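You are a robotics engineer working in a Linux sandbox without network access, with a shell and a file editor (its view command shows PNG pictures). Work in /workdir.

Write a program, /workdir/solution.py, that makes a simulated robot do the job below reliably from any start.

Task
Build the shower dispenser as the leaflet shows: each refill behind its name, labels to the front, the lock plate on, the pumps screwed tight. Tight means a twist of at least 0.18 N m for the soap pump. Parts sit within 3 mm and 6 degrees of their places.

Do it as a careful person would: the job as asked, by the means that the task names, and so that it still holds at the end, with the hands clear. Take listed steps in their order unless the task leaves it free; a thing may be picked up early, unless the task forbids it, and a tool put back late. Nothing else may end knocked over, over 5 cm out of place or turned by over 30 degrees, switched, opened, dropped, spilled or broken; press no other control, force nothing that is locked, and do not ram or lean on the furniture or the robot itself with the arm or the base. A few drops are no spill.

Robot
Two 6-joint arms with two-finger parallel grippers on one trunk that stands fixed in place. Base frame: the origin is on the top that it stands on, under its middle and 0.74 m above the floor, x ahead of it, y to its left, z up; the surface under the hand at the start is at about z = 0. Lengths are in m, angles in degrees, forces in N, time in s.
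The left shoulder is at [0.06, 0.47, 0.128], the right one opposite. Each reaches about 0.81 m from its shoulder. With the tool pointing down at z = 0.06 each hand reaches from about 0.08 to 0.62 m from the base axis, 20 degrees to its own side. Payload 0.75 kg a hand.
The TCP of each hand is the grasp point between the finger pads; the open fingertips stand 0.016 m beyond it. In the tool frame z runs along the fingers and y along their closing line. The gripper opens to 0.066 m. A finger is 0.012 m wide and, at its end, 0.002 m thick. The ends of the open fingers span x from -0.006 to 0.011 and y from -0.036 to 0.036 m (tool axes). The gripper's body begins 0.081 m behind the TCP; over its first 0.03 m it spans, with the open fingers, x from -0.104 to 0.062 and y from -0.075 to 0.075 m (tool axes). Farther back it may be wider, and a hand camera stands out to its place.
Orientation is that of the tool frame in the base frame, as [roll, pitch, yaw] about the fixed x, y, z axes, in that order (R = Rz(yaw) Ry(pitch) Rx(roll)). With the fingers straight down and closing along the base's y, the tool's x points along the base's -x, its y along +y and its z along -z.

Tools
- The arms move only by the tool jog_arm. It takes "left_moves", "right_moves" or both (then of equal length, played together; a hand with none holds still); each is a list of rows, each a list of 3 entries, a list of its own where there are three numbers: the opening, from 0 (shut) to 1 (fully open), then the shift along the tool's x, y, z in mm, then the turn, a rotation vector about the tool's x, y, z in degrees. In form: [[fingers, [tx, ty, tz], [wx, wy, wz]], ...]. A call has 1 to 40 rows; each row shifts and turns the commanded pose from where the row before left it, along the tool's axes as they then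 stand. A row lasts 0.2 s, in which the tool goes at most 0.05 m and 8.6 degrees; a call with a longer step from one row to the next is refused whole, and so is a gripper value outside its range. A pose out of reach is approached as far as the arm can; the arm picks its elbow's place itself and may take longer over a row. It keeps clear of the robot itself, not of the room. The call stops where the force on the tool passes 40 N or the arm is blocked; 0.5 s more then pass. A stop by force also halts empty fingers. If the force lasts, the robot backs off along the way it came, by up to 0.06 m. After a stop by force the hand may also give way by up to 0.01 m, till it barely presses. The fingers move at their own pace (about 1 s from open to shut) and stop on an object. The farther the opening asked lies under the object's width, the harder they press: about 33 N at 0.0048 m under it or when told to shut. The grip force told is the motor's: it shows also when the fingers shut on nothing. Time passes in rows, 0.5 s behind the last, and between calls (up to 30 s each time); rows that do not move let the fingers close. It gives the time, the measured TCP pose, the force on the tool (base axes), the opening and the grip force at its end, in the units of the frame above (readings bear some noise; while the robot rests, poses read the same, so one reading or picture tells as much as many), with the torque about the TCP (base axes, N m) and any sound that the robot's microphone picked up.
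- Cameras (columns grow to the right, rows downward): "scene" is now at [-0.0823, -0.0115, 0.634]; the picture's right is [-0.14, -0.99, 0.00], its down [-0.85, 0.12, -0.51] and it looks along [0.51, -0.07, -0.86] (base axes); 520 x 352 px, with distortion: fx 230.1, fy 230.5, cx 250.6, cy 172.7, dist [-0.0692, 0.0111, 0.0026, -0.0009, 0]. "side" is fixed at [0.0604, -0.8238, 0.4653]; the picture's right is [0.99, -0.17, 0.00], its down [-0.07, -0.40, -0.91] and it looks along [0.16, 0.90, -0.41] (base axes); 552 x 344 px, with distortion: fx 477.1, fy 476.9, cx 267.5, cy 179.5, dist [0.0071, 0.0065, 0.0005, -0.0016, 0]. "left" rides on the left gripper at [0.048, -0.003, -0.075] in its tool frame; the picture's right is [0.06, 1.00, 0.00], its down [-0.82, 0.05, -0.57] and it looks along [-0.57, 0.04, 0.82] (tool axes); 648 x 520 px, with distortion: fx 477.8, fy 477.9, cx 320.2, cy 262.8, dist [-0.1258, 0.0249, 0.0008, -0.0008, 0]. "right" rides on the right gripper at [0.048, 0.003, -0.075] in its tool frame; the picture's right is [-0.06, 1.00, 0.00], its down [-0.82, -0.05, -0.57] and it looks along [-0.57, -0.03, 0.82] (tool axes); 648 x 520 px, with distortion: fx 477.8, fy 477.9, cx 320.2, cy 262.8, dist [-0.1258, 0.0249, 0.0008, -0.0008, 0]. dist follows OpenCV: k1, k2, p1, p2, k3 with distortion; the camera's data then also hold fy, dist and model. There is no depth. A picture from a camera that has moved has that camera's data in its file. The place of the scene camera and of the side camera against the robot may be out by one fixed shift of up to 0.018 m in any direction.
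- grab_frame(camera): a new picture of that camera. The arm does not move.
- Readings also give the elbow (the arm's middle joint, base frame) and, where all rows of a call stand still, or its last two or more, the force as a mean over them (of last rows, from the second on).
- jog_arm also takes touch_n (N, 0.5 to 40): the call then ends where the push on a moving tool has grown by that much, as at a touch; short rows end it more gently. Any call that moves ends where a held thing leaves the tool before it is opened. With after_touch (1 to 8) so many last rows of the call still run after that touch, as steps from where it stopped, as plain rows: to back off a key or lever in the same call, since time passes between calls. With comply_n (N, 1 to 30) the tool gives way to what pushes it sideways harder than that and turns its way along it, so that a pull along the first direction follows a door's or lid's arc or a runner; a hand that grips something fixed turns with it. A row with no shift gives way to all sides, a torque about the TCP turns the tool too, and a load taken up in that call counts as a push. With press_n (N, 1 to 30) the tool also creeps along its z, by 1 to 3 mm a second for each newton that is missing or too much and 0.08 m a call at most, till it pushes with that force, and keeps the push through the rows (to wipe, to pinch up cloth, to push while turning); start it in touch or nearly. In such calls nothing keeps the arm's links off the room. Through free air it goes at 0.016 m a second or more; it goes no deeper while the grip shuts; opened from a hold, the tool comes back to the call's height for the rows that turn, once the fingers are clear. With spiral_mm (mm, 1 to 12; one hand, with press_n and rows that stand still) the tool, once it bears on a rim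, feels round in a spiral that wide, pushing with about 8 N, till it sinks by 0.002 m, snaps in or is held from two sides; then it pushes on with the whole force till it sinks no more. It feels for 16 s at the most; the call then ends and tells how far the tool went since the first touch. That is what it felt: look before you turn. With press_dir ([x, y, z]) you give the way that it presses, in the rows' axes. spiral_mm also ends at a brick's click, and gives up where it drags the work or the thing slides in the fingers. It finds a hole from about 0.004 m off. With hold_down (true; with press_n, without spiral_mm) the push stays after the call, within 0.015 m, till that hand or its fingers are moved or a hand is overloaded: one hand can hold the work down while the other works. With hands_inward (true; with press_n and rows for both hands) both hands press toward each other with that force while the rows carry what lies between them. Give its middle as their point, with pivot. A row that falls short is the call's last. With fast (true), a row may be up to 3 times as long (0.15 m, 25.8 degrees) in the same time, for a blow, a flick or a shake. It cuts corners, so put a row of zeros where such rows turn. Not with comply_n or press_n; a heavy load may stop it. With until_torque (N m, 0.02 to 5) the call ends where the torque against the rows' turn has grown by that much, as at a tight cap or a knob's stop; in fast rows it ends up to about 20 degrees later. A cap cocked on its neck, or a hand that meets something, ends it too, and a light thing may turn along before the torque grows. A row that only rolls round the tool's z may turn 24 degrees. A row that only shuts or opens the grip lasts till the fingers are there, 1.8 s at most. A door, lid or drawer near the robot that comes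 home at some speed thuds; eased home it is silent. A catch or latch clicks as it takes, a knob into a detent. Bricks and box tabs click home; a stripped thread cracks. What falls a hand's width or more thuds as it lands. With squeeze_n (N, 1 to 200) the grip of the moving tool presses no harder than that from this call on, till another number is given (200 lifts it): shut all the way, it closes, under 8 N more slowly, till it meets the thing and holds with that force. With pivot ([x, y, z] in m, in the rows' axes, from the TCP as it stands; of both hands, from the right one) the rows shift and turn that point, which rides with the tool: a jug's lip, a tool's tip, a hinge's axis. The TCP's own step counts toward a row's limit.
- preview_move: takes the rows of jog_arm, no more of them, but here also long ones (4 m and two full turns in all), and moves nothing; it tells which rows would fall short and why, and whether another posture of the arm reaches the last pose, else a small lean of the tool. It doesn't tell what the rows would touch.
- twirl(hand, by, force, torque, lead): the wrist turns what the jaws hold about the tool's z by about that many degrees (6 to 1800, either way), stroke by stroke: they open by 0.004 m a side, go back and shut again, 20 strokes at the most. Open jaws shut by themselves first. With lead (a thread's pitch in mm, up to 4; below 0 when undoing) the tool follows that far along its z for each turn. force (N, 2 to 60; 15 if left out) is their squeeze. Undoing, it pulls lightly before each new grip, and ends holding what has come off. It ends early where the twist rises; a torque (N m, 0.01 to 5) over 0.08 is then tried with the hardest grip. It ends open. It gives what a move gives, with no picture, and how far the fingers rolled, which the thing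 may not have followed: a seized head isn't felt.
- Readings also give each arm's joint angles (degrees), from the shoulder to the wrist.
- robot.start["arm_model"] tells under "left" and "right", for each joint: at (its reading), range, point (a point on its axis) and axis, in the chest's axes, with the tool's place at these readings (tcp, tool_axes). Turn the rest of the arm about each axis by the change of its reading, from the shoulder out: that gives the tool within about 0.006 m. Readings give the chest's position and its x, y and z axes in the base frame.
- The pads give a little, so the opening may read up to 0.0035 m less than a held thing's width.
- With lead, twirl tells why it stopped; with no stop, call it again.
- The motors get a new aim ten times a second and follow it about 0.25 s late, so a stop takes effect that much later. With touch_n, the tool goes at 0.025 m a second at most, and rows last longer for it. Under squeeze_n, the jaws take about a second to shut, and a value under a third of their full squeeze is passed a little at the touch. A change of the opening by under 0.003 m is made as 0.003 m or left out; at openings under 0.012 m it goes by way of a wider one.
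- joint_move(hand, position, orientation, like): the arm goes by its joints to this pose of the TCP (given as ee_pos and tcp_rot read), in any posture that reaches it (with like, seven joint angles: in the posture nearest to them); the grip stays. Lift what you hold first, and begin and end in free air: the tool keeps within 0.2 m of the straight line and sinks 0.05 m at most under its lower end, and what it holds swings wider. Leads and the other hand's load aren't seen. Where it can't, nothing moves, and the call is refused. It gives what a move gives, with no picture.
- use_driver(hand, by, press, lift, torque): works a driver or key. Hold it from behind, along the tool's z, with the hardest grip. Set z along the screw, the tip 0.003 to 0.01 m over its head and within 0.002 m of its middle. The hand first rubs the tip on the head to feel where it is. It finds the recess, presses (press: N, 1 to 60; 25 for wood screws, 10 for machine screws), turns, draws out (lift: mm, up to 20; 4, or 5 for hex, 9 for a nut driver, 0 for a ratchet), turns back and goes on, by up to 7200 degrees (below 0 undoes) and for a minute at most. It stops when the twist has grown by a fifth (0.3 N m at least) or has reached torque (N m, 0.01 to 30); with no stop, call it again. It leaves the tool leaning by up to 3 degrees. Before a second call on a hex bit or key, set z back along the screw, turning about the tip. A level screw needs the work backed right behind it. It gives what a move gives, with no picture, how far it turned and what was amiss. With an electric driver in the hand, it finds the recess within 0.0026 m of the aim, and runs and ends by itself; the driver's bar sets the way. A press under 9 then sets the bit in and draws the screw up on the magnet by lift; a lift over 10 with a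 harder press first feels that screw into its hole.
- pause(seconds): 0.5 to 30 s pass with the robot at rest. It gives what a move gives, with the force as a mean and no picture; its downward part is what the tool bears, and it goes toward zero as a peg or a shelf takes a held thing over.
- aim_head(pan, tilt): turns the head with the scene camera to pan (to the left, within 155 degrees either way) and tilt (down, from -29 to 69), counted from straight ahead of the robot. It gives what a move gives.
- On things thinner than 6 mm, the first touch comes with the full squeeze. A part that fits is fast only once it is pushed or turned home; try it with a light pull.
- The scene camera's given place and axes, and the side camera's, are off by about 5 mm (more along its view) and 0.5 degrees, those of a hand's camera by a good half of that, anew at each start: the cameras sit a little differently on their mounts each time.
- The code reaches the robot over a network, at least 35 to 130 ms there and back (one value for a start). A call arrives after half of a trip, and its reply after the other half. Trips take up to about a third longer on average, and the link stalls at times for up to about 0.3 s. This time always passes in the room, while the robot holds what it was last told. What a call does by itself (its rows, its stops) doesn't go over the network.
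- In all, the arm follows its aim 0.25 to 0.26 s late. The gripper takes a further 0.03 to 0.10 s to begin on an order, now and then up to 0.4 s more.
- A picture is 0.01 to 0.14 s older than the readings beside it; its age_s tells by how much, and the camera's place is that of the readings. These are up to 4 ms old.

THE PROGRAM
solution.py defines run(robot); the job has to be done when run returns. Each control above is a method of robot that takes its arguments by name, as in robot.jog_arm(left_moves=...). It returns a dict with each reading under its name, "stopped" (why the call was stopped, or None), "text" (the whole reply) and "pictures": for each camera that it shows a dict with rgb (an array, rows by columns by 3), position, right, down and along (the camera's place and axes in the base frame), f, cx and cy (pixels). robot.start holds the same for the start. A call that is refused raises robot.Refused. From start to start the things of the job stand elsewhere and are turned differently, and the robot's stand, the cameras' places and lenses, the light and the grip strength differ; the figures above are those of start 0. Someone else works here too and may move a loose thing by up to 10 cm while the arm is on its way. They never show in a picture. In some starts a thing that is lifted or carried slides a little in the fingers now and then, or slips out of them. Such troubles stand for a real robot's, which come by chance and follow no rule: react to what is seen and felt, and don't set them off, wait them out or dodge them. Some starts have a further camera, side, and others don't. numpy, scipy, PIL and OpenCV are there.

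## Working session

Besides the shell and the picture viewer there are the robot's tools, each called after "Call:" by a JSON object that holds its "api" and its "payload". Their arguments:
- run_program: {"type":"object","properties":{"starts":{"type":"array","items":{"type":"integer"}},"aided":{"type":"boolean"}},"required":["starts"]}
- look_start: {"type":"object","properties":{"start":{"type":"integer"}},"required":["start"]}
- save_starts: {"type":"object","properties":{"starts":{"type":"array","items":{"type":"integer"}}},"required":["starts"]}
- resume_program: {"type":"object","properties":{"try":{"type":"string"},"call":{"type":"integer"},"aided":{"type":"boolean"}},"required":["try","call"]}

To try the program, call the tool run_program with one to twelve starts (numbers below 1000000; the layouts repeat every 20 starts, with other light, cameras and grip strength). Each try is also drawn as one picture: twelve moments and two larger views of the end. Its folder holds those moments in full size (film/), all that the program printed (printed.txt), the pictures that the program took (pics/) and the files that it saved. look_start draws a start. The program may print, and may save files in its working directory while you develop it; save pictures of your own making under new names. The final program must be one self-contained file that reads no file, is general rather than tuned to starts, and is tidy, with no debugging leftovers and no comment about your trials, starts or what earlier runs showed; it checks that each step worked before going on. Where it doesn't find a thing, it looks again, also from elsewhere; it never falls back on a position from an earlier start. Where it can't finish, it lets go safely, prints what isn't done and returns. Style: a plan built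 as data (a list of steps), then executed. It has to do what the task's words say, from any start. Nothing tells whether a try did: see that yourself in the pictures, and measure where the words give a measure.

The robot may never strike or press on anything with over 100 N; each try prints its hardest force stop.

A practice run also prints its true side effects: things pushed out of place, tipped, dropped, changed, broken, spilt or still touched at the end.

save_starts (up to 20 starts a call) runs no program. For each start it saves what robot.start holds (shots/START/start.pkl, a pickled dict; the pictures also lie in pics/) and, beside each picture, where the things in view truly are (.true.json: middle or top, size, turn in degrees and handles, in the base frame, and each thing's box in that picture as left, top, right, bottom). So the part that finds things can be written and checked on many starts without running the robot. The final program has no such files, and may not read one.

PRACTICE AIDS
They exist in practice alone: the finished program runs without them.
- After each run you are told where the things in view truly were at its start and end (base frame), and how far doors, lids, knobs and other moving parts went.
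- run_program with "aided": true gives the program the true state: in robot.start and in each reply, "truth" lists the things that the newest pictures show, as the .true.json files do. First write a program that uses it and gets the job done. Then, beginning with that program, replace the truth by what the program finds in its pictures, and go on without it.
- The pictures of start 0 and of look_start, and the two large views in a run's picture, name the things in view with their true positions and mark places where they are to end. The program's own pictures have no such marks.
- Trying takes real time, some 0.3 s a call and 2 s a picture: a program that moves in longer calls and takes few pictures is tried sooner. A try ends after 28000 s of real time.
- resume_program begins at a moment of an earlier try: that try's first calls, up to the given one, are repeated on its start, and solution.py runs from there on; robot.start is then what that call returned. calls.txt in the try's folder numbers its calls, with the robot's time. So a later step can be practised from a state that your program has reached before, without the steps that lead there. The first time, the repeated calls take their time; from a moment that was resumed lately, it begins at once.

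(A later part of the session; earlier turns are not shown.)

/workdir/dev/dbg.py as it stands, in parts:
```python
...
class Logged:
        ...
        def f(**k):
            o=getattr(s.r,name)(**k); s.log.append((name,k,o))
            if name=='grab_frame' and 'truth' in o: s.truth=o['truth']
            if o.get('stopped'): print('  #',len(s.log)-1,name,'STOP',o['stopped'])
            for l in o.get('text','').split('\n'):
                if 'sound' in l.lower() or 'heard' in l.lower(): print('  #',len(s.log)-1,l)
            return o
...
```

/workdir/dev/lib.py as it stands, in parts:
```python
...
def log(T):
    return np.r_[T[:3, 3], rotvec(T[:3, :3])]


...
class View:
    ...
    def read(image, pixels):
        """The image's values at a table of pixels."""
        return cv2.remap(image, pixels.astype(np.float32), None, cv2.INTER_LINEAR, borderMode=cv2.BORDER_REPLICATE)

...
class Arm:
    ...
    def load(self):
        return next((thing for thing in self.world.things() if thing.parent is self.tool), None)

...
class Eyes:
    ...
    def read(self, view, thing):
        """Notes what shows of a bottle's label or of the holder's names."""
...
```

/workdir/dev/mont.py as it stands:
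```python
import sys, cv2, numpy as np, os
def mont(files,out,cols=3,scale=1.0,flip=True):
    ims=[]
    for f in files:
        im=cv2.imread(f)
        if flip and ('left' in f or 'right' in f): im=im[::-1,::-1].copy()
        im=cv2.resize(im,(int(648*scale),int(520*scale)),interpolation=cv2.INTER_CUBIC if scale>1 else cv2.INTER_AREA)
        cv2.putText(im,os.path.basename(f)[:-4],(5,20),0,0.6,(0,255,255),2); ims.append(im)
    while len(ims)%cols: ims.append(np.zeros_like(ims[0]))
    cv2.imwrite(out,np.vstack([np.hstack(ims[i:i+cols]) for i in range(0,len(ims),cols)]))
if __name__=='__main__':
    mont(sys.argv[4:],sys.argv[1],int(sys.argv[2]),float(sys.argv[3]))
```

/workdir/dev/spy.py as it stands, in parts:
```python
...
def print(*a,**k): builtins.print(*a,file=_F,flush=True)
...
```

Call:
{"api": "run_program", "payload": {"starts": [13,14,16,17,18,19], "aided": true}}

```text
start 13: the program ran to its end; ended at 1022 s after 631 calls; force stops 0; side effects: none; picture: runs/021_start13/film.png
truly, at the start (base frame, m): dispenser holder middle [0.404, -0.056, 0.07], turned 82.0 degrees; shampoo refill middle [0.462, 0.152, 0.06], turned -147.0 degrees; conditioner refill middle [0.374, 0.221, 0.06], turned -8.0 degrees; body wash refill middle [0.239, 0.174, 0.06], turned -70.0 degrees; lock plate middle [0.221, -0.031, 0.019], turned -90.0 degrees; soap pump middle [0.201, -0.28, 0.07], turned -37.0 degrees; soap pump middle [0.252, -0.319, 0.07], turned -37.0 degrees; soap pump middle [0.305, -0.358, 0.07], turned -37.0 degrees; pump stand middle [0.258, -0.313, 0.037], turned -127.0 degrees; plate rest middle [0.221, -0.031, 0.008], turned -90.0 degrees; leaflet middle [0.612, 0.061, 0.133], turned -89.0 degrees
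truly, at the end (base frame, m): dispenser holder middle [0.339, -0.035, 0.07], turned 83.0 degrees; shampoo refill middle [0.329, -0.115, 0.074], turned 81.0 degrees; conditioner refill middle [0.339, -0.035, 0.074], turned 81.0 degrees; body wash refill middle [0.349, 0.044, 0.074], turned 81.0 degrees; lock plate middle [0.339, -0.036, 0.117], turned -97.0 degrees; soap pump middle [0.355, 0.041, 0.104], turned 66.0 degrees; soap pump middle [0.336, -0.115, 0.104], turned 82.0 degrees; soap pump middle [0.345, -0.039, 0.104], turned 61.0 degrees; pump stand middle [0.255, -0.315, 0.037], turned -127.0 degrees
The dispenser is built. END calls 632 cpu 117

start 14: the program ran to its end; ended at 251 s after 122 calls; force stops 0; side effects: none; picture: runs/021_start14/film.png
truly, at the start (base frame, m): dispenser holder middle [0.378, -0.083, 0.07], turned -82.0 degrees; shampoo refill middle [0.388, 0.13, 0.06], turned -101.0 degrees; conditioner refill middle [0.256, 0.245, 0.06], turned -98.0 degrees; body wash refill middle [0.297, 0.143, 0.06], turned -66.0 degrees; lock plate middle [0.195, -0.073, 0.019], turned -72.0 degrees; soap pump middle [0.296, -0.356, 0.07], turned 22.0 degrees; soap pump middle [0.356, -0.332, 0.07], turned 22.0 degrees; soap pump middle [0.417, -0.306, 0.07], turned 22.0 degrees; pump stand middle [0.353, -0.324, 0.037], turned -68.0 degrees; plate rest middle [0.195, -0.073, 0.008], turned -72.0 degrees; leaflet middle [0.618, -0.073, 0.133], turned -101.0 degrees
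truly, at the end (base frame, m): dispenser holder middle [0.378, -0.083, 0.07], turned -82.0 degrees; shampoo refill middle [0.388, 0.13, 0.06], turned -101.0 degrees; conditioner refill middle [0.256, 0.245, 0.06], turned -98.0 degrees; body wash refill middle [0.109, 0.045, 0.024], turned 160.0 degrees; lock plate middle [0.197, -0.075, 0.019], turned -75.0 degrees; soap pump middle [0.296, -0.356, 0.07], turned 22.0 degrees; soap pump middle [0.356, -0.332, 0.07], turned 22.0 degrees; soap pump middle [0.417, -0.306, 0.07], turned 22.0 degrees; pump stand middle [0.353, -0.324, 0.037], turned -68.0 degrees; plate rest middle [0.195, -0.075, 0.008], turned -75.0 degrees
Not done: put the body wash behind its name; put the conditioner behind its name; put the shampoo behind its name; see the body wash label in front; see the conditioner label in front; see the shampoo label in front; put the lock plate on; set a pump on the shampoo; screw the shampoo pump tight; set a pump on the conditioner; screw the conditioner pump tight; set a pump on the body wash; screw the body wash pump tight END calls 123 cpu 72

start 16: the program ran to its end; ended at 598 s after 287 calls; force stops 0; side effects: conditioner refill is still touched; picture: runs/021_start16/film.png
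truly, at the start (base frame, m): dispenser holder middle [0.308, -0.041, 0.07], turned 94.0 degrees; shampoo refill middle [0.354, 0.152, 0.06], turned 0.0 degrees; conditioner refill middle [0.243, 0.344, 0.06], turned 26.0 degrees; body wash refill middle [0.266, 0.195, 0.06], turned -72.0 degrees; lock plate middle [0.17, -0.054, 0.019], turned -103.0 degrees; soap pump middle [0.135, -0.32, 0.07], turned 15.0 degrees; soap pump middle [0.197, -0.304, 0.07], turned 15.0 degrees; soap pump middle [0.261, -0.287, 0.07], turned 15.0 degrees; pump stand middle [0.196, -0.296, 0.037], turned -75.0 degrees; leaflet middle [0.578, -0.009, 0.133], turned -87.0 degrees; plate rest middle [0.17, -0.054, 0.008], turned -103.0 degrees
truly, at the end (base frame, m): dispenser holder middle [0.308, -0.041, 0.07], turned 94.0 degrees; shampoo refill middle [0.313, -0.12, 0.074], turned 93.0 degrees; conditioner refill middle [0.361, 0.381, 0.243], turned 74.0 degrees; body wash refill middle [0.266, 0.195, 0.06], turned -72.0 degrees; lock plate middle [0.17, -0.054, 0.019], turned -103.0 degrees; soap pump middle [0.135, -0.32, 0.07], turned 15.0 degrees; soap pump middle [0.197, -0.304, 0.07], turned 15.0 degrees; soap pump middle [0.261, -0.287, 0.07], turned 15.0 degrees; pump stand middle [0.196, -0.296, 0.037], turned -75.0 degrees
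Not done: put the conditioner behind its name; put the body wash behind its name; see the shampoo label in front; see the conditioner label in front; see the body wash label in front; put the lock plate on; set a pump on the body wash; screw the body wash pump tight; set a pump on the conditioner; screw the conditioner pump tight; set a pump on the shampoo; screw the shampoo pump tight END calls 288 cpu 73

start 17: the program ran to its end; ended at 180 s after 76 calls; force stops 0; side effects: none; picture: runs/021_start17/film.png
truly, at the start (base frame, m): dispenser holder middle [0.299, -0.07, 0.07], turned 92.0 degrees; shampoo refill middle [0.412, 0.08, 0.06], turned -82.0 degrees; conditioner refill middle [0.438, 0.279, 0.06], turned 4.0 degrees; body wash refill middle [0.227, 0.145, 0.06], turned 127.0 degrees; lock plate middle [0.168, -0.086, 0.019], turned -100.0 degrees; soap pump middle [0.187, -0.344, 0.07], turned -18.0 degrees; soap pump middle [0.248, -0.364, 0.07], turned -18.0 degrees; soap pump middle [0.311, -0.384, 0.07], turned -18.0 degrees; leaflet middle [0.544, -0.192, 0.133], turned -82.0 degrees; pump stand middle [0.251, -0.356, 0.037], turned -108.0 degrees; plate rest middle [0.168, -0.086, 0.008], turned -100.0 degrees
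truly, at the end (base frame, m): dispenser holder middle [0.299, -0.07, 0.07], turned 92.0 degrees; shampoo refill middle [0.412, 0.08, 0.06], turned -82.0 degrees; conditioner refill middle [0.438, 0.279, 0.06], turned 4.0 degrees; body wash refill middle [0.227, 0.145, 0.06], turned 127.0 degrees; lock plate middle [0.168, -0.086, 0.019], turned -100.0 degrees; soap pump middle [0.187, -0.344, 0.07], turned -18.0 degrees; soap pump middle [0.248, -0.364, 0.07], turned -18.0 degrees; soap pump middle [0.311, -0.384, 0.07], turned -18.0 degrees; pump stand middle [0.251, -0.356, 0.037], turned -108.0 degrees; leaflet middle [0.544, -0.192, 0.133], turned -82.0 degrees; plate rest middle [0.168, -0.086, 0.008], turned -100.0 degrees
Not done: look over the holder; look over the holder; read the names; find the shampoo label; find the body wash label; find the conditioner label END calls 77 cpu 77

start 18: the program ran to its end; ended at 1012 s after 645 calls; force stops 0; side effects: none; picture: runs/021_start18/film.png
truly, at the start (base frame, m): dispenser holder middle [0.328, -0.028, 0.07], turned -68.0 degrees; shampoo refill middle [0.387, 0.24, 0.06], turned 124.0 degrees; conditioner refill middle [0.213, 0.327, 0.06], turned -110.0 degrees; body wash refill middle [0.185, 0.188, 0.06], turned -15.0 degrees; lock plate middle [0.156, -0.048, 0.019], turned -73.0 degrees; soap pump middle [0.23, -0.312, 0.07], turned 18.0 degrees; soap pump middle [0.291, -0.293, 0.07], turned 18.0 degrees; soap pump middle [0.354, -0.273, 0.07], turned 18.0 degrees; pump stand middle [0.29, -0.285, 0.037], turned -72.0 degrees; leaflet middle [0.569, 0.042, 0.133], turned -93.0 degrees; plate rest middle [0.156, -0.048, 0.008], turned -73.0 degrees
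truly, at the end (base frame, m): dispenser holder middle [0.278, 0.017, 0.07], turned -69.0 degrees; shampoo refill middle [0.25, 0.092, 0.074], turned -71.0 degrees; conditioner refill middle [0.278, 0.017, 0.074], turned -71.0 degrees; body wash refill middle [0.305, -0.058, 0.074], turned -70.0 degrees; lock plate middle [0.277, 0.018, 0.117], turned 110.0 degrees; soap pump middle [0.299, -0.06, 0.104], turned -68.0 degrees; soap pump middle [0.271, 0.017, 0.104], turned -87.0 degrees; soap pump middle [0.243, 0.09, 0.104], turned -74.0 degrees; pump stand middle [0.289, -0.286, 0.037], turned -72.0 degrees
The dispenser is built. END calls 646 cpu 114

start 19: the program ran to its end; ended at 444 s after 230 calls; force stops 0; side effects: conditioner refill is still touched; picture: runs/021_start19/film.png
truly, at the start (base frame, m): dispenser holder middle [0.376, -0.005, 0.07], turned 89.0 degrees; shampoo refill middle [0.368, 0.204, 0.06], turned 169.0 degrees; conditioner refill middle [0.32, 0.368, 0.06], turned -126.0 degrees; body wash refill middle [0.187, 0.263, 0.06], turned -72.0 degrees; lock plate middle [0.264, 0.005, 0.019], turned -83.0 degrees; soap pump middle [0.269, -0.262, 0.07], turned 10.0 degrees; soap pump middle [0.333, -0.25, 0.07], turned 10.0 degrees; soap pump middle [0.398, -0.239, 0.07], turned 10.0 degrees; pump stand middle [0.332, -0.242, 0.037], turned -80.0 degrees; plate rest middle [0.264, 0.005, 0.008], turned -83.0 degrees; leaflet middle [0.608, 0.001, 0.133], turned -91.0 degrees
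truly, at the end (base frame, m): dispenser holder middle [0.376, -0.005, 0.07], turned 89.0 degrees; shampoo refill middle [0.375, -0.084, 0.074], turned 90.0 degrees; conditioner refill middle [0.366, 0.38, 0.242], turned -35.0 degrees; body wash refill middle [0.187, 0.263, 0.06], turned -72.0 degrees; lock plate middle [0.264, 0.005, 0.019], turned -83.0 degrees; soap pump middle [0.269, -0.262, 0.07], turned 10.0 degrees; soap pump middle [0.333, -0.25, 0.07], turned 10.0 degrees; soap pump middle [0.398, -0.239, 0.07], turned 10.0 degrees; pump stand middle [0.332, -0.242, 0.037], turned -80.0 degrees
Not done: put the conditioner behind its name; put the body wash behind its name; see the shampoo label in front; see the conditioner label in front; see the body wash label in front; put the lock plate on; set a pump on the body wash; screw the body wash pump tight; set a pump on the conditioner; screw the conditioner pump tight; set a pump on the shampoo; screw the shampoo pump tight END calls 231 cpu 59
```

```bash
cd /workdir; cp solution.py dev/old/021.py; python dev/sm.py 021 | cut -c1-700
```

```text
== 021_start13
!look over the holder: the holder is not where it was! D:holder 0.89 
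#58 sham-l30 >hold v0.9 P 1 
#96 cond-l10 >hold v0.5 0 
#132 body-l0 !#142 DROP body wash at [232.14 177.23  27.66]! !#146 LANDED 0.0204 [('body wash refill', [0.238, 0.174, 0.06], -69.0, 0)]! >hold !put the body wash behind its name: the body wash is not where it was! >hold !put the body wash behind its name: the body wash is not where it was! >hold !put the body wash behind its name: the body wash is not where it was! >hold !put the body wash behind its name: the body wash is not where it was! >hold !put the body wash behind its name: the body wash is not where it was! >hold !put the body wash behind its name: the body wash is not where it was! >hold !put the body wash behind its name: the body wash is not where it was! >hold v7.6 P 30 P 0 
#242 lock-r0 >hold !#258 DROP lock plate at [331.37 -32.14 146.36]! !#262 LANDED 0.0 [('lock plate', [0.339, -0.035, 0.117], -97.0, 0)]! !put the lock plate on: the lock plate slipped out of the fingers! D:lock plate 0.75 
#267 pump-r30 >body v1.6 6 P -1 l247 l569 l700 l742(0.06..0.43,max0.43) l747(0.38..0.68,max0.70)T 
#428 pump-r10 >cond v0.6 !#446 DROP pump at [334.09 -32.53 146.88]! !#450 LANDED 0.0 [('soap pump', [0.355, 0.041, 0.104], 65.0, 0), ('soap pump', [0.251, -0.32, 0.07], -37.0, 2),! !set a pump on the conditioner: the pump slipped out of the fingers! D:pump 0.88 r324 r653 r701 r742(0.09..0.44,max0.44) r747(0.48..0.61,max0.73)T 
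#536 pump-r0 >sham v0.6 -0 r322 r644 r700 r728(0.11..0.46,max0.46)T !The dispenser is built.! !END calls 632 cpu 117!
low: #29holde0.10 #147body0.35 #151body0.26 #158body0.20 #165body0.21 #172body0.35 #179body0.29 #186body0.27 #193body0.26 #200body0.40 #211body0.36
== 021_start14

#33 body-l0 >None !#46 DROP body wash at [256.18 124.97  15.73]! !#50 LANDED 0.0 [('body wash refill', [0.183, 0.12, 0.024], -85.0, 90)]! !put the body wash behind its name: the body wash slipped out of the fingers! D:body wash 0.90 
#63 body-l50 >None 1 
#94 body-r20 >hold !# 112 jog_arm STOP stopped in row 7 (right hand): the held thing left the tool; the commanded pose is now the ! !put the body wash behind its name: the body wash slipped out of the fingers! D:body wash 0.85 !put the body wash behind its name: no grasp leads there! !put the body wash behind its name: no grasp leads there! !put the body wash behind its name: no grasp leads there! !put the body wash behind its name: no grasp leads there! !put the body wash behind its name: no grasp leads there! !put the body wash behind its name: no grasp leads there! !FAILED put the body wash behind its name! !Not done: put the body wash behind its name; put the conditioner behind its name;
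low: 
== 021_start16

#34 sham-l30 >hold v1.0 P 1 
#84 cond-l10 >hold v1.0 P !#103 DROP conditioner at [360.49  -3.07  81.05]! !#107 LANDED 0.0 [('conditioner refill', [0.428, 0.011, 0.024], 96.0, 90)]! !put the conditioner behind its name: no clear way was found! D:conditioner 0.89 
#121 cond-l60 >hold v0.4 21 P 20 P !put the conditioner behind its name: the conditioner is not where it was! >hold !put the conditioner behind its name: the conditioner is not where it was! >hold !put the conditioner behind its name: the conditioner is not where it was! >hold !put the conditioner behind its name: the conditioner is not where it was! >hold !put the conditioner behind its name: the conditioner is not where it was! >hold !put the conditioner behind its name: the conditioner is not where it was! >hold !put the conditioner behind its name: the conditioner is not where it was! !FAILED put the conditioner behind its name! >None !clear the hands: the conditioner is not where it was
low: #193condi0.17 #200condi0.12 #207condi0.11 #214condi0.13 #221condi0.20 #228condi0.20 #235condi0.23 #241condi0.12 #247condi0.14 #253condi0.13 #259condi0.13 #265condi0.12 #271condi0.13 #277condi0.11 #283condi0.11
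== 021_start17
!look over the holder: the holder is not where it was! D:holder 0.89 !look over the holder: the holder is not where it was! D:holder 0.90 !look over the holder: the holder is not where it was! D:holder 0.89 !look over the holder: the holder is not where it was! D:holder 0.89 !look over the holder: the holder is not where it was! D:holder 0.89 !look over the holder: the holder is not where it was! D:holder 0.90 !look over the holder: the holder is not where it was! D:holder 0.89 !look over the holder: the holder is not where it was! !FAILED look over the holder! D:holder 0.89 !Not done: look over the holder; look over the holder; read the names; find the shampoo label; find the body wa! !END 
low: #12pump0.39 #14pump0.36 #16pump0.39 #18pump0.37 #20pump0.39 #22pump0.44 #28holde0.09 #35holde0.06 #40holde0.05 #47holde0.02 #54holde0.05 #61holde0.15 #66holde0.05 #73holde0.03
== 021_start18
!look over the holder: the holder is not where it was! D:holder 0.85 
#46 body-l10 >hold v0.5 23 P 0 
#107 cond-l10 >hold v0.7 1 
#143 sham-l10 !#154 DROP shampoo at [391.93 238.58  25.14]! !#158 LANDED 0.0473 [('shampoo refill', [0.39, 0.239, 0.06], 124.0, 0)]! >hold v0.6 -0 
#186 lock-l0 >hold v1.2 P !#208 DROP lock plate at [261.51  15.5  161.37]! !#212 LANDED 0.0 [('lock plate', [0.176, -0.011, 0.003], -54.0, 180)]! !put the lock plate on: no clear way was found! D:lock plate 0.90 
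#218 lock-r0 >hold v1.3 P 14 P 14 P 25 P 2 
#322 pump-r30 >sham !#339 DROP pump at [254.99  88.89 139.61]! !#343 LANDED 0.0 [('soap pump', [0.23, -0.312, 0.07], 18.0, 2), ('soap pump', [0.291, -0.293, 0.07], 18.0, 2), ! !set a pump on the shampoo: the pump slipped out of the fingers! D:pump 0.77 l223 l544 l694 l697(0.22..0.54,max0.67)T 
#407 pump-r10 >cond v0.6 0 r322 r645 r699 r743(0.08..0.53,max0.53) r745(0.34..0.34,max0.67)T 
#549 pump-r0 >body v0.6 -0 r325 r654 r700 r727(0.11..0.54,max0.54)T !The dispenser is built.! !END calls 646 cpu 114!
low: #23holde0.02
== 021_start19

#50 sham-l30 >hold v0.5 -1 
#91 cond-l10 >hold v0.5 !#111 DROP conditioner at [375.76  -5.27  51.59]! !#115 LANDED 0.0205 [('conditioner refill', [0.376, -0.005, 0.074], 89.0, 0)]! !put the conditioner behind its name: the conditioner is not where it was! >hold v1.8 P !put the conditioner behind its name: the conditioner is not where it was! >hold !put the conditioner behind its name: the conditioner is not where it was! >hold !put the conditioner behind its name: the conditioner is not where it was! >hold !put the conditioner behind its name: the conditioner is not where it was! >hold !put the conditioner behind its name: the conditioner is not where it was! >hold !put the conditioner behind its name: the conditioner 
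low: #119condi0.24 #126condi0.37 #136condi0.33 #143condi0.25 #150condi0.13 #157condi0.33 #164condi0.27 #171condi0.25 #178condi0.34 #184condi0.09 #190condi0.10 #196condi0.07 #202condi0.09 #208condi0.08 #214condi0.08 #220condi0.06 #226condi0.06
```

```bash
cd /workdir; head -42 runs/021_start17/spy.txt | cut -c1-200; python -c "
exec(open('dev/mont.py').read().split('if __name__')[0])
import glob
fs=[f for f in sorted(glob.glob('runs/021_start17/v*.jpg')) if 11<int(f[-7:-4])<36]
print(fs); mont(fs[:9],'tmp/m.png',3,0.7,False)"
```

```text
#0 t=0 cpu=0 STEP see the right fingers
#8   see 
#8   detect leaflet 0.99 (None, array([ 460., -202.,    0.]))
#8   detect holder 0.89 (None, array([305., -65.,   0.]))
#8   detect pump stand 0.74 (None, array([ 255., -355.,    0.]))
#8   detect shampoo 0.85 (None, array([414.,  84.,   0.]))
#8   detect body wash 0.82 (None, array([234., 144.,   0.]))
#8   detect conditioner 0.88 (None, array([442., 280.,   0.]))
#8   detect lock plate 0.83 (None, array([170., -88.,  16.]))
#8   detect pump 0.88 ('pump stand', array([ 257.76, -358.33,   11.98]))
#8   detect pump 0.87 ('pump stand', array([ 319.26, -378.22,   11.97]))
#8   detect pump 0.86 ('pump stand', array([ 195.43, -338.52,   11.96]))
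#9 t=13 cpu=30 STEP see the left fingers
#10 t=13 cpu=31 STEP look over the pumps
#12   see pump 0.81 pump 0.25 *pump  0.39{35.3 -11.7 -0.0 0.7 t0/0} pump 0.88
#14   see *pump  0.36{45.7 -9.5 -0.1 0.8 t0/0} pump 0.06 pump 0.88 pump 0.74
#16   see pump 0.80 pump 0.08 *pump  0.39{46.1 -10.7 -0.1 0.9 t0/0} pump 0.72 holde 0.11 lock  0.00
#18   see pump 0.81 pump 0.05 *pump  0.37{46.5 -10.7 -0.1 0.9 t0/0} pump 0.79
#20   see *pump  0.39{47.3 -11.5 -0.1 0.9 t0/0} pump 0.78 pump 0.84 pump 0.05 lock  0.16 holde 0.07
#22   see *pump  0.44{47.5 -11.6 -0.1 0.9 t0/0} pump 0.78 pump 0.82 pump 0.02 lock  0.10
#24   see *pump  0.52{48.4 -11.3 -0.1 1.1 t0/0} pump 0.82 holde 0.06 pump 0.01 pump 0.76
#26   see *pump  0.53{48.5 -11.2 -0.1 1.1 t0/0} pump 0.88 pump 0.08
#26 t=61 cpu=35 STEP look over the holder
#28   see *holde 0.09{42.6 -7.5 0.0 0.9 t0/0} shamp 0.21 condi 0.23
look over the holder: the holder is not where it was
#33   detect holder 0.89 (None, array([335., -75.,   0.]))
#35   see *holde 0.06{42.3 -7.6 0.0 0.9 t0/0} shamp 0.24 lock  0.13 condi 0.30
look over the holder: the holder is not where it was
#38   detect holder 0.90 (None, array([335., -75.,   0.]))
#40   see *holde 0.05{42.0 -7.6 0.0 0.9 t0/0} body  0.26 shamp 0.23 lock  0.14 condi 0.31
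look over the holder: the holder is not where it was
#45   detect holder 0.89 (None, array([335., -75.,   0.]))
#47   see *holde 0.02{41.8 -7.5 0.0 0.9 t0/0} body  0.20 shamp 0.26 lock  0.16 condi 0.12
look over the holder: the holder is not where it was
#52   detect holder 0.89 (None, array([335., -75.,   0.]))
#54   see *holde 0.05{41.6 -7.4 0.0 0.9 t0/0} lock  0.13 shamp 0.28 body  0.37 condi 0.31
look over the holder: the holder is not where it was
#59   detect holder 0.89 (None, array([335., -75.,   0.]))
#61   see *holde 0.15{41.4 -7.4 0.0 0.9 t0/0} shamp 0.23 condi 0.30 lock  0.17
look over the holder: the holder is not where it was
#64   detect holder 0.90 (None, array([335., -75.,   0.]))
#66   see *holde 0.05{40.0 -9.9 0.0 1.7 t0/0} shamp 0.22 lock  0.17 condi 0.32 body  0.69
['runs/021_start17/v012.jpg', 'runs/021_start17/v014.jpg', 'runs/021_start17/v016.jpg', 'runs/021_start17/v018.jpg', 'runs/021_start17/v020.jpg', 'runs/021_start17/v022.jpg', 'runs/021_start17/v024.jpg', 'runs/021_start17/v026.jpg', 'runs/021_start17/v028.jpg', 'runs/021_start17/v035.jpg']
```

View /workdir/tmp/m.png

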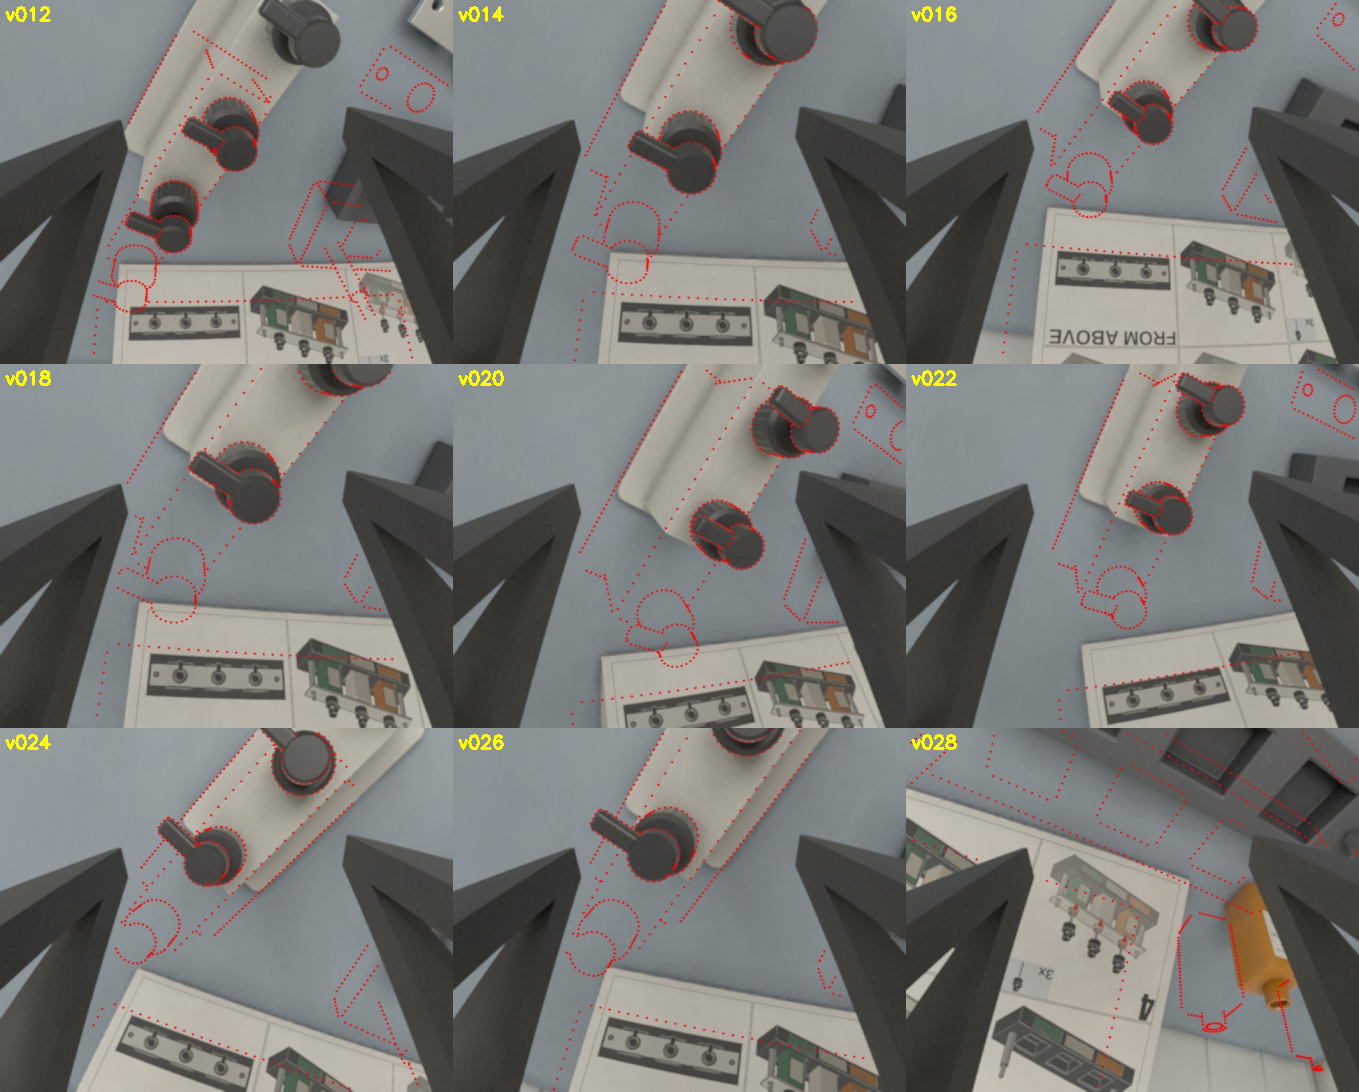

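```bash
cd /workdir; grep -n "" runs/021_start16/spy.txt | sed -n '/#121/,/#200/p' | cut -c1-180 | head -30;  grep -n "" runs/021_start18/spy.txt | sed -n '/#218/,/#322/p' | cut -c1-180 | grep -v vague | head -40; python -c "
exec(open('dev/mont.py').read().split('if __name__')[0])
import glob,pickle
L=pickle.load(open('runs/021_start16/log.pkl','rb')); print([list(o) for n,k,o in L if n=='grab_frame'][0])
fs=[f for f in sorted(glob.glob('runs/021_start16/v*.jpg')) if 121<int(f[-7:-4])<195]
gs=[f for f in sorted(glob.glob('runs/021_start18/v*.jpg')) if 218<int(f[-7:-4])<275]
print(fs,gs); mont([fs[1],fs[5],fs[-1],gs[1],gs[5],gs[6]],'tmp/m.png',3,0.7,False)"
```

```text
65:#121   see holde 0.44 *condi 0.82{-24.0 0.6 -0.1 0.3 t90/90}
66:#121  pick conditioner left tilt 60
67:#126   see *condi 0.91{-24.3 0.5 0.1 0.4 t90/90}
68:#131   see *condi 0.89{-24.4 0.5 0.1 0.4 t90/90}
69:#136   see *condi 0.63{-24.3 0.8 0.5 -1.3 t89/91}
70:#136   picked 0.0479 in hand [ 0.95  2.14  0.96  0.45 -0.6   0.25]
71:#136  set_down conditioner on holder [303.09 -38.98  14.07]
72:#140   see *condi 0.69{-4.9 1.8 21.4 0.8 t1/179} *holde 0.96{-4.9 2.0 0.1 -0.2 t0/0}
73:#141   vague 0.48
74:#147   see *condi 0.70{-4.4 2.4 21.5 0.5 t0/179} *holde 0.94{-4.9 2.0 0.1 -0.2 t0/0}
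75:#147   lower from [-0.56 -0.79 40.45 -0.27 -0.05 -0.3 ]
76:#159   lowered [-0.62 -1.13 20.54 -0.67  0.44  0.08] [-2.3, 1.5, 7.3]
77:#160   see *condi 0.69{-4.1 1.9 20.9 0.9 t0/180} *holde 0.96{-4.9 2.0 0.1 -0.2 t0/0}
78:#161   peek
79:#164   see condi 0.26 *holde 0.84{-4.7 2.2 0.1 -0.2 t0/0}
80:#167   see *condi 0.66{-4.4 3.0 21.0 -0.1 t3/177} *holde 0.96{-4.7 2.2 0.1 -0.2 t0/0}
81:#167   lower from [-3.86 -1.39 38.95 -0.12  2.55  0.02]
82:#180   lowered [-1.36 -2.25 20.21 -1.87  0.55 -0.54] [2.7, -6.0, 5.7]
83:#181   see *condi 0.65{-4.3 1.7 20.9 -0.5 t0/180} *holde 0.96{-4.9 2.1 0.1 -0.2 t0/0}
84:#182   peek
85:#185   see condi 0.22 *holde 0.91{-4.7 2.5 0.1 -0.2 t0/0}
86:#193   see *condi 0.17{-8.3 7.3 24.2 1.3 t0/171} *holde 0.97{-4.8 2.4 0.1 -0.2 t0/0}
87:put the conditioner behind its name: the conditioner is not where it was
88:#197  set_down conditioner on holder [303.25 -38.53  14.07]
89:#200   see *condi 0.12{-16.3 3.2 23.0 4.9 t1/162} *holde 0.98{-4.9 2.4 0.1 -0.2 t0/0}
110:#218   detect lock plate 0.90 (None, array([178., -16.,  16.]))
111:#218  pick lock plate right tilt 0
112:#222   see *lock  0.74{4.0 -4.9 2.8 -0.7 t0/180} holde 0.72
113:#226   see *lock  0.75{3.9 -4.8 2.7 -0.7 t0/180}
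114:#236   see *lock  0.78{3.4 -3.9 2.7 -0.1 t1/179}
115:#236   picked 0.0415 in hand [ 1.11 -0.05 -1.44 -1.51 -0.73 -0.15]
116:#236  set_down lock plate on holder [281.54  13.29 113.62]
117:#240   see *lock  0.74{4.4 -3.9 2.0 -0.3 t1/178}
119:#241   peek
120:#244   see lock  0.67 pump  0.45 *holde 0.74{3.8 -5.8 0.0 -0.7 t0/0}
121:#247   see *lock  0.73{4.3 -3.5 2.5 -0.8 t0/179}
122:#247   lower from [ 0.89  0.16 37.92 -0.21  0.24 -0.12]
123:#259   lowered [-1.37  0.22 14.22  1.65  1.74  0.16] [0.3, 5.2, 13.9]
124:#260   see *lock  0.76{4.5 -4.3 -0.3 -0.7 t5/174} body  0.71
125:#261   peek
126:#264   see lock  0.55 pump  0.32 *holde 0.79{3.3 -3.9 0.0 -0.5 t0/0} body  0.86
127:#267   see *lock  0.61{4.6 -3.4 1.2 -0.5 t0/177}
128:#267   lower from [ 0.55  0.04 36.56  0.15  0.26 -0.06]
129:#279   lowered [-0.01  0.44 13.74  1.36  1.04 -0.26] [1.2, 3.8, 10.9]
130:#280   see *lock  0.75{4.1 -1.9 -0.0 -0.9 t6/174} body  0.85 condi 0.85
131:#281   peek
132:#284   see lock  0.42 pump 0.83 condi 0.94 pump  0.37 pump 0.92
133:#290   see *lock  0.70{4.8 -2.5 3.2 -0.4 t2/178} pump 0.75 pump 0.78
134:#290   lower from [-0.4   0.51 40.59  0.3   2.06  0.38]
135:#300   lowered [-1.51 -0.2  25.44  1.38  1.63  0.29] [1.4, 8.5, 8.7]
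136:#301   see *lock  0.69{5.3 -3.4 1.2 -0.8 t2/178}
137:#302   peek
138:#305   see lock  0.71 pump 0.78 pump 0.66 pump 0.75 body  0.84
139:#311   see *lock  0.66{5.1 -2.3 1.4 -0.7 t0/179} pump 0.80 pump 0.75
140:#311   lower from [ 2.06 -0.62 36.72 -0.37 -0.02  0.05]
141:#318   lowered [ 0.02  0.06  2.03  0.47  0.37 -0.09] [6.1, 13.8, 5.0]
142:#319   see *lock  0.63{4.3 -2.6 1.5 -0.8 t0/180} body  0.82 condi 0.79 pump  0.19
143:#322   see *lock  0.65{4.6 -3.0 0.6 -0.9 t0/180} pump  0.26 body  0.81 holde 0.95 condi 0.89 pump 0.97
['stopped', 'text', 'taken', 'truth', 'pictures']
['runs/021_start16/v126.jpg', 'runs/021_start16/v131.jpg', 'runs/021_start16/v136.jpg', 'runs/021_start16/v140.jpg', 'runs/021_start16/v147.jpg', 'runs/021_start16/v160.jpg', 'runs/021_start16/v164.jpg', 'runs/021_start16/v167.jpg', 'runs/021_start16/v181.jpg', 'runs/021_start16/v185.jpg', 'runs/021_start16/v193.jpg'] ['runs/021_start18/v222.jpg', 'runs/021_start18/v226.jpg', 'runs/021_start18/v236.jpg', 'runs/021_start18/v240.jpg', 'runs/021_start18/v244.jpg', 'runs/021_start18/v247.jpg', 'runs/021_start18/v260.jpg', 'runs/021_start18/v264.jpg', 'runs/021_start18/v267.jpg']
```

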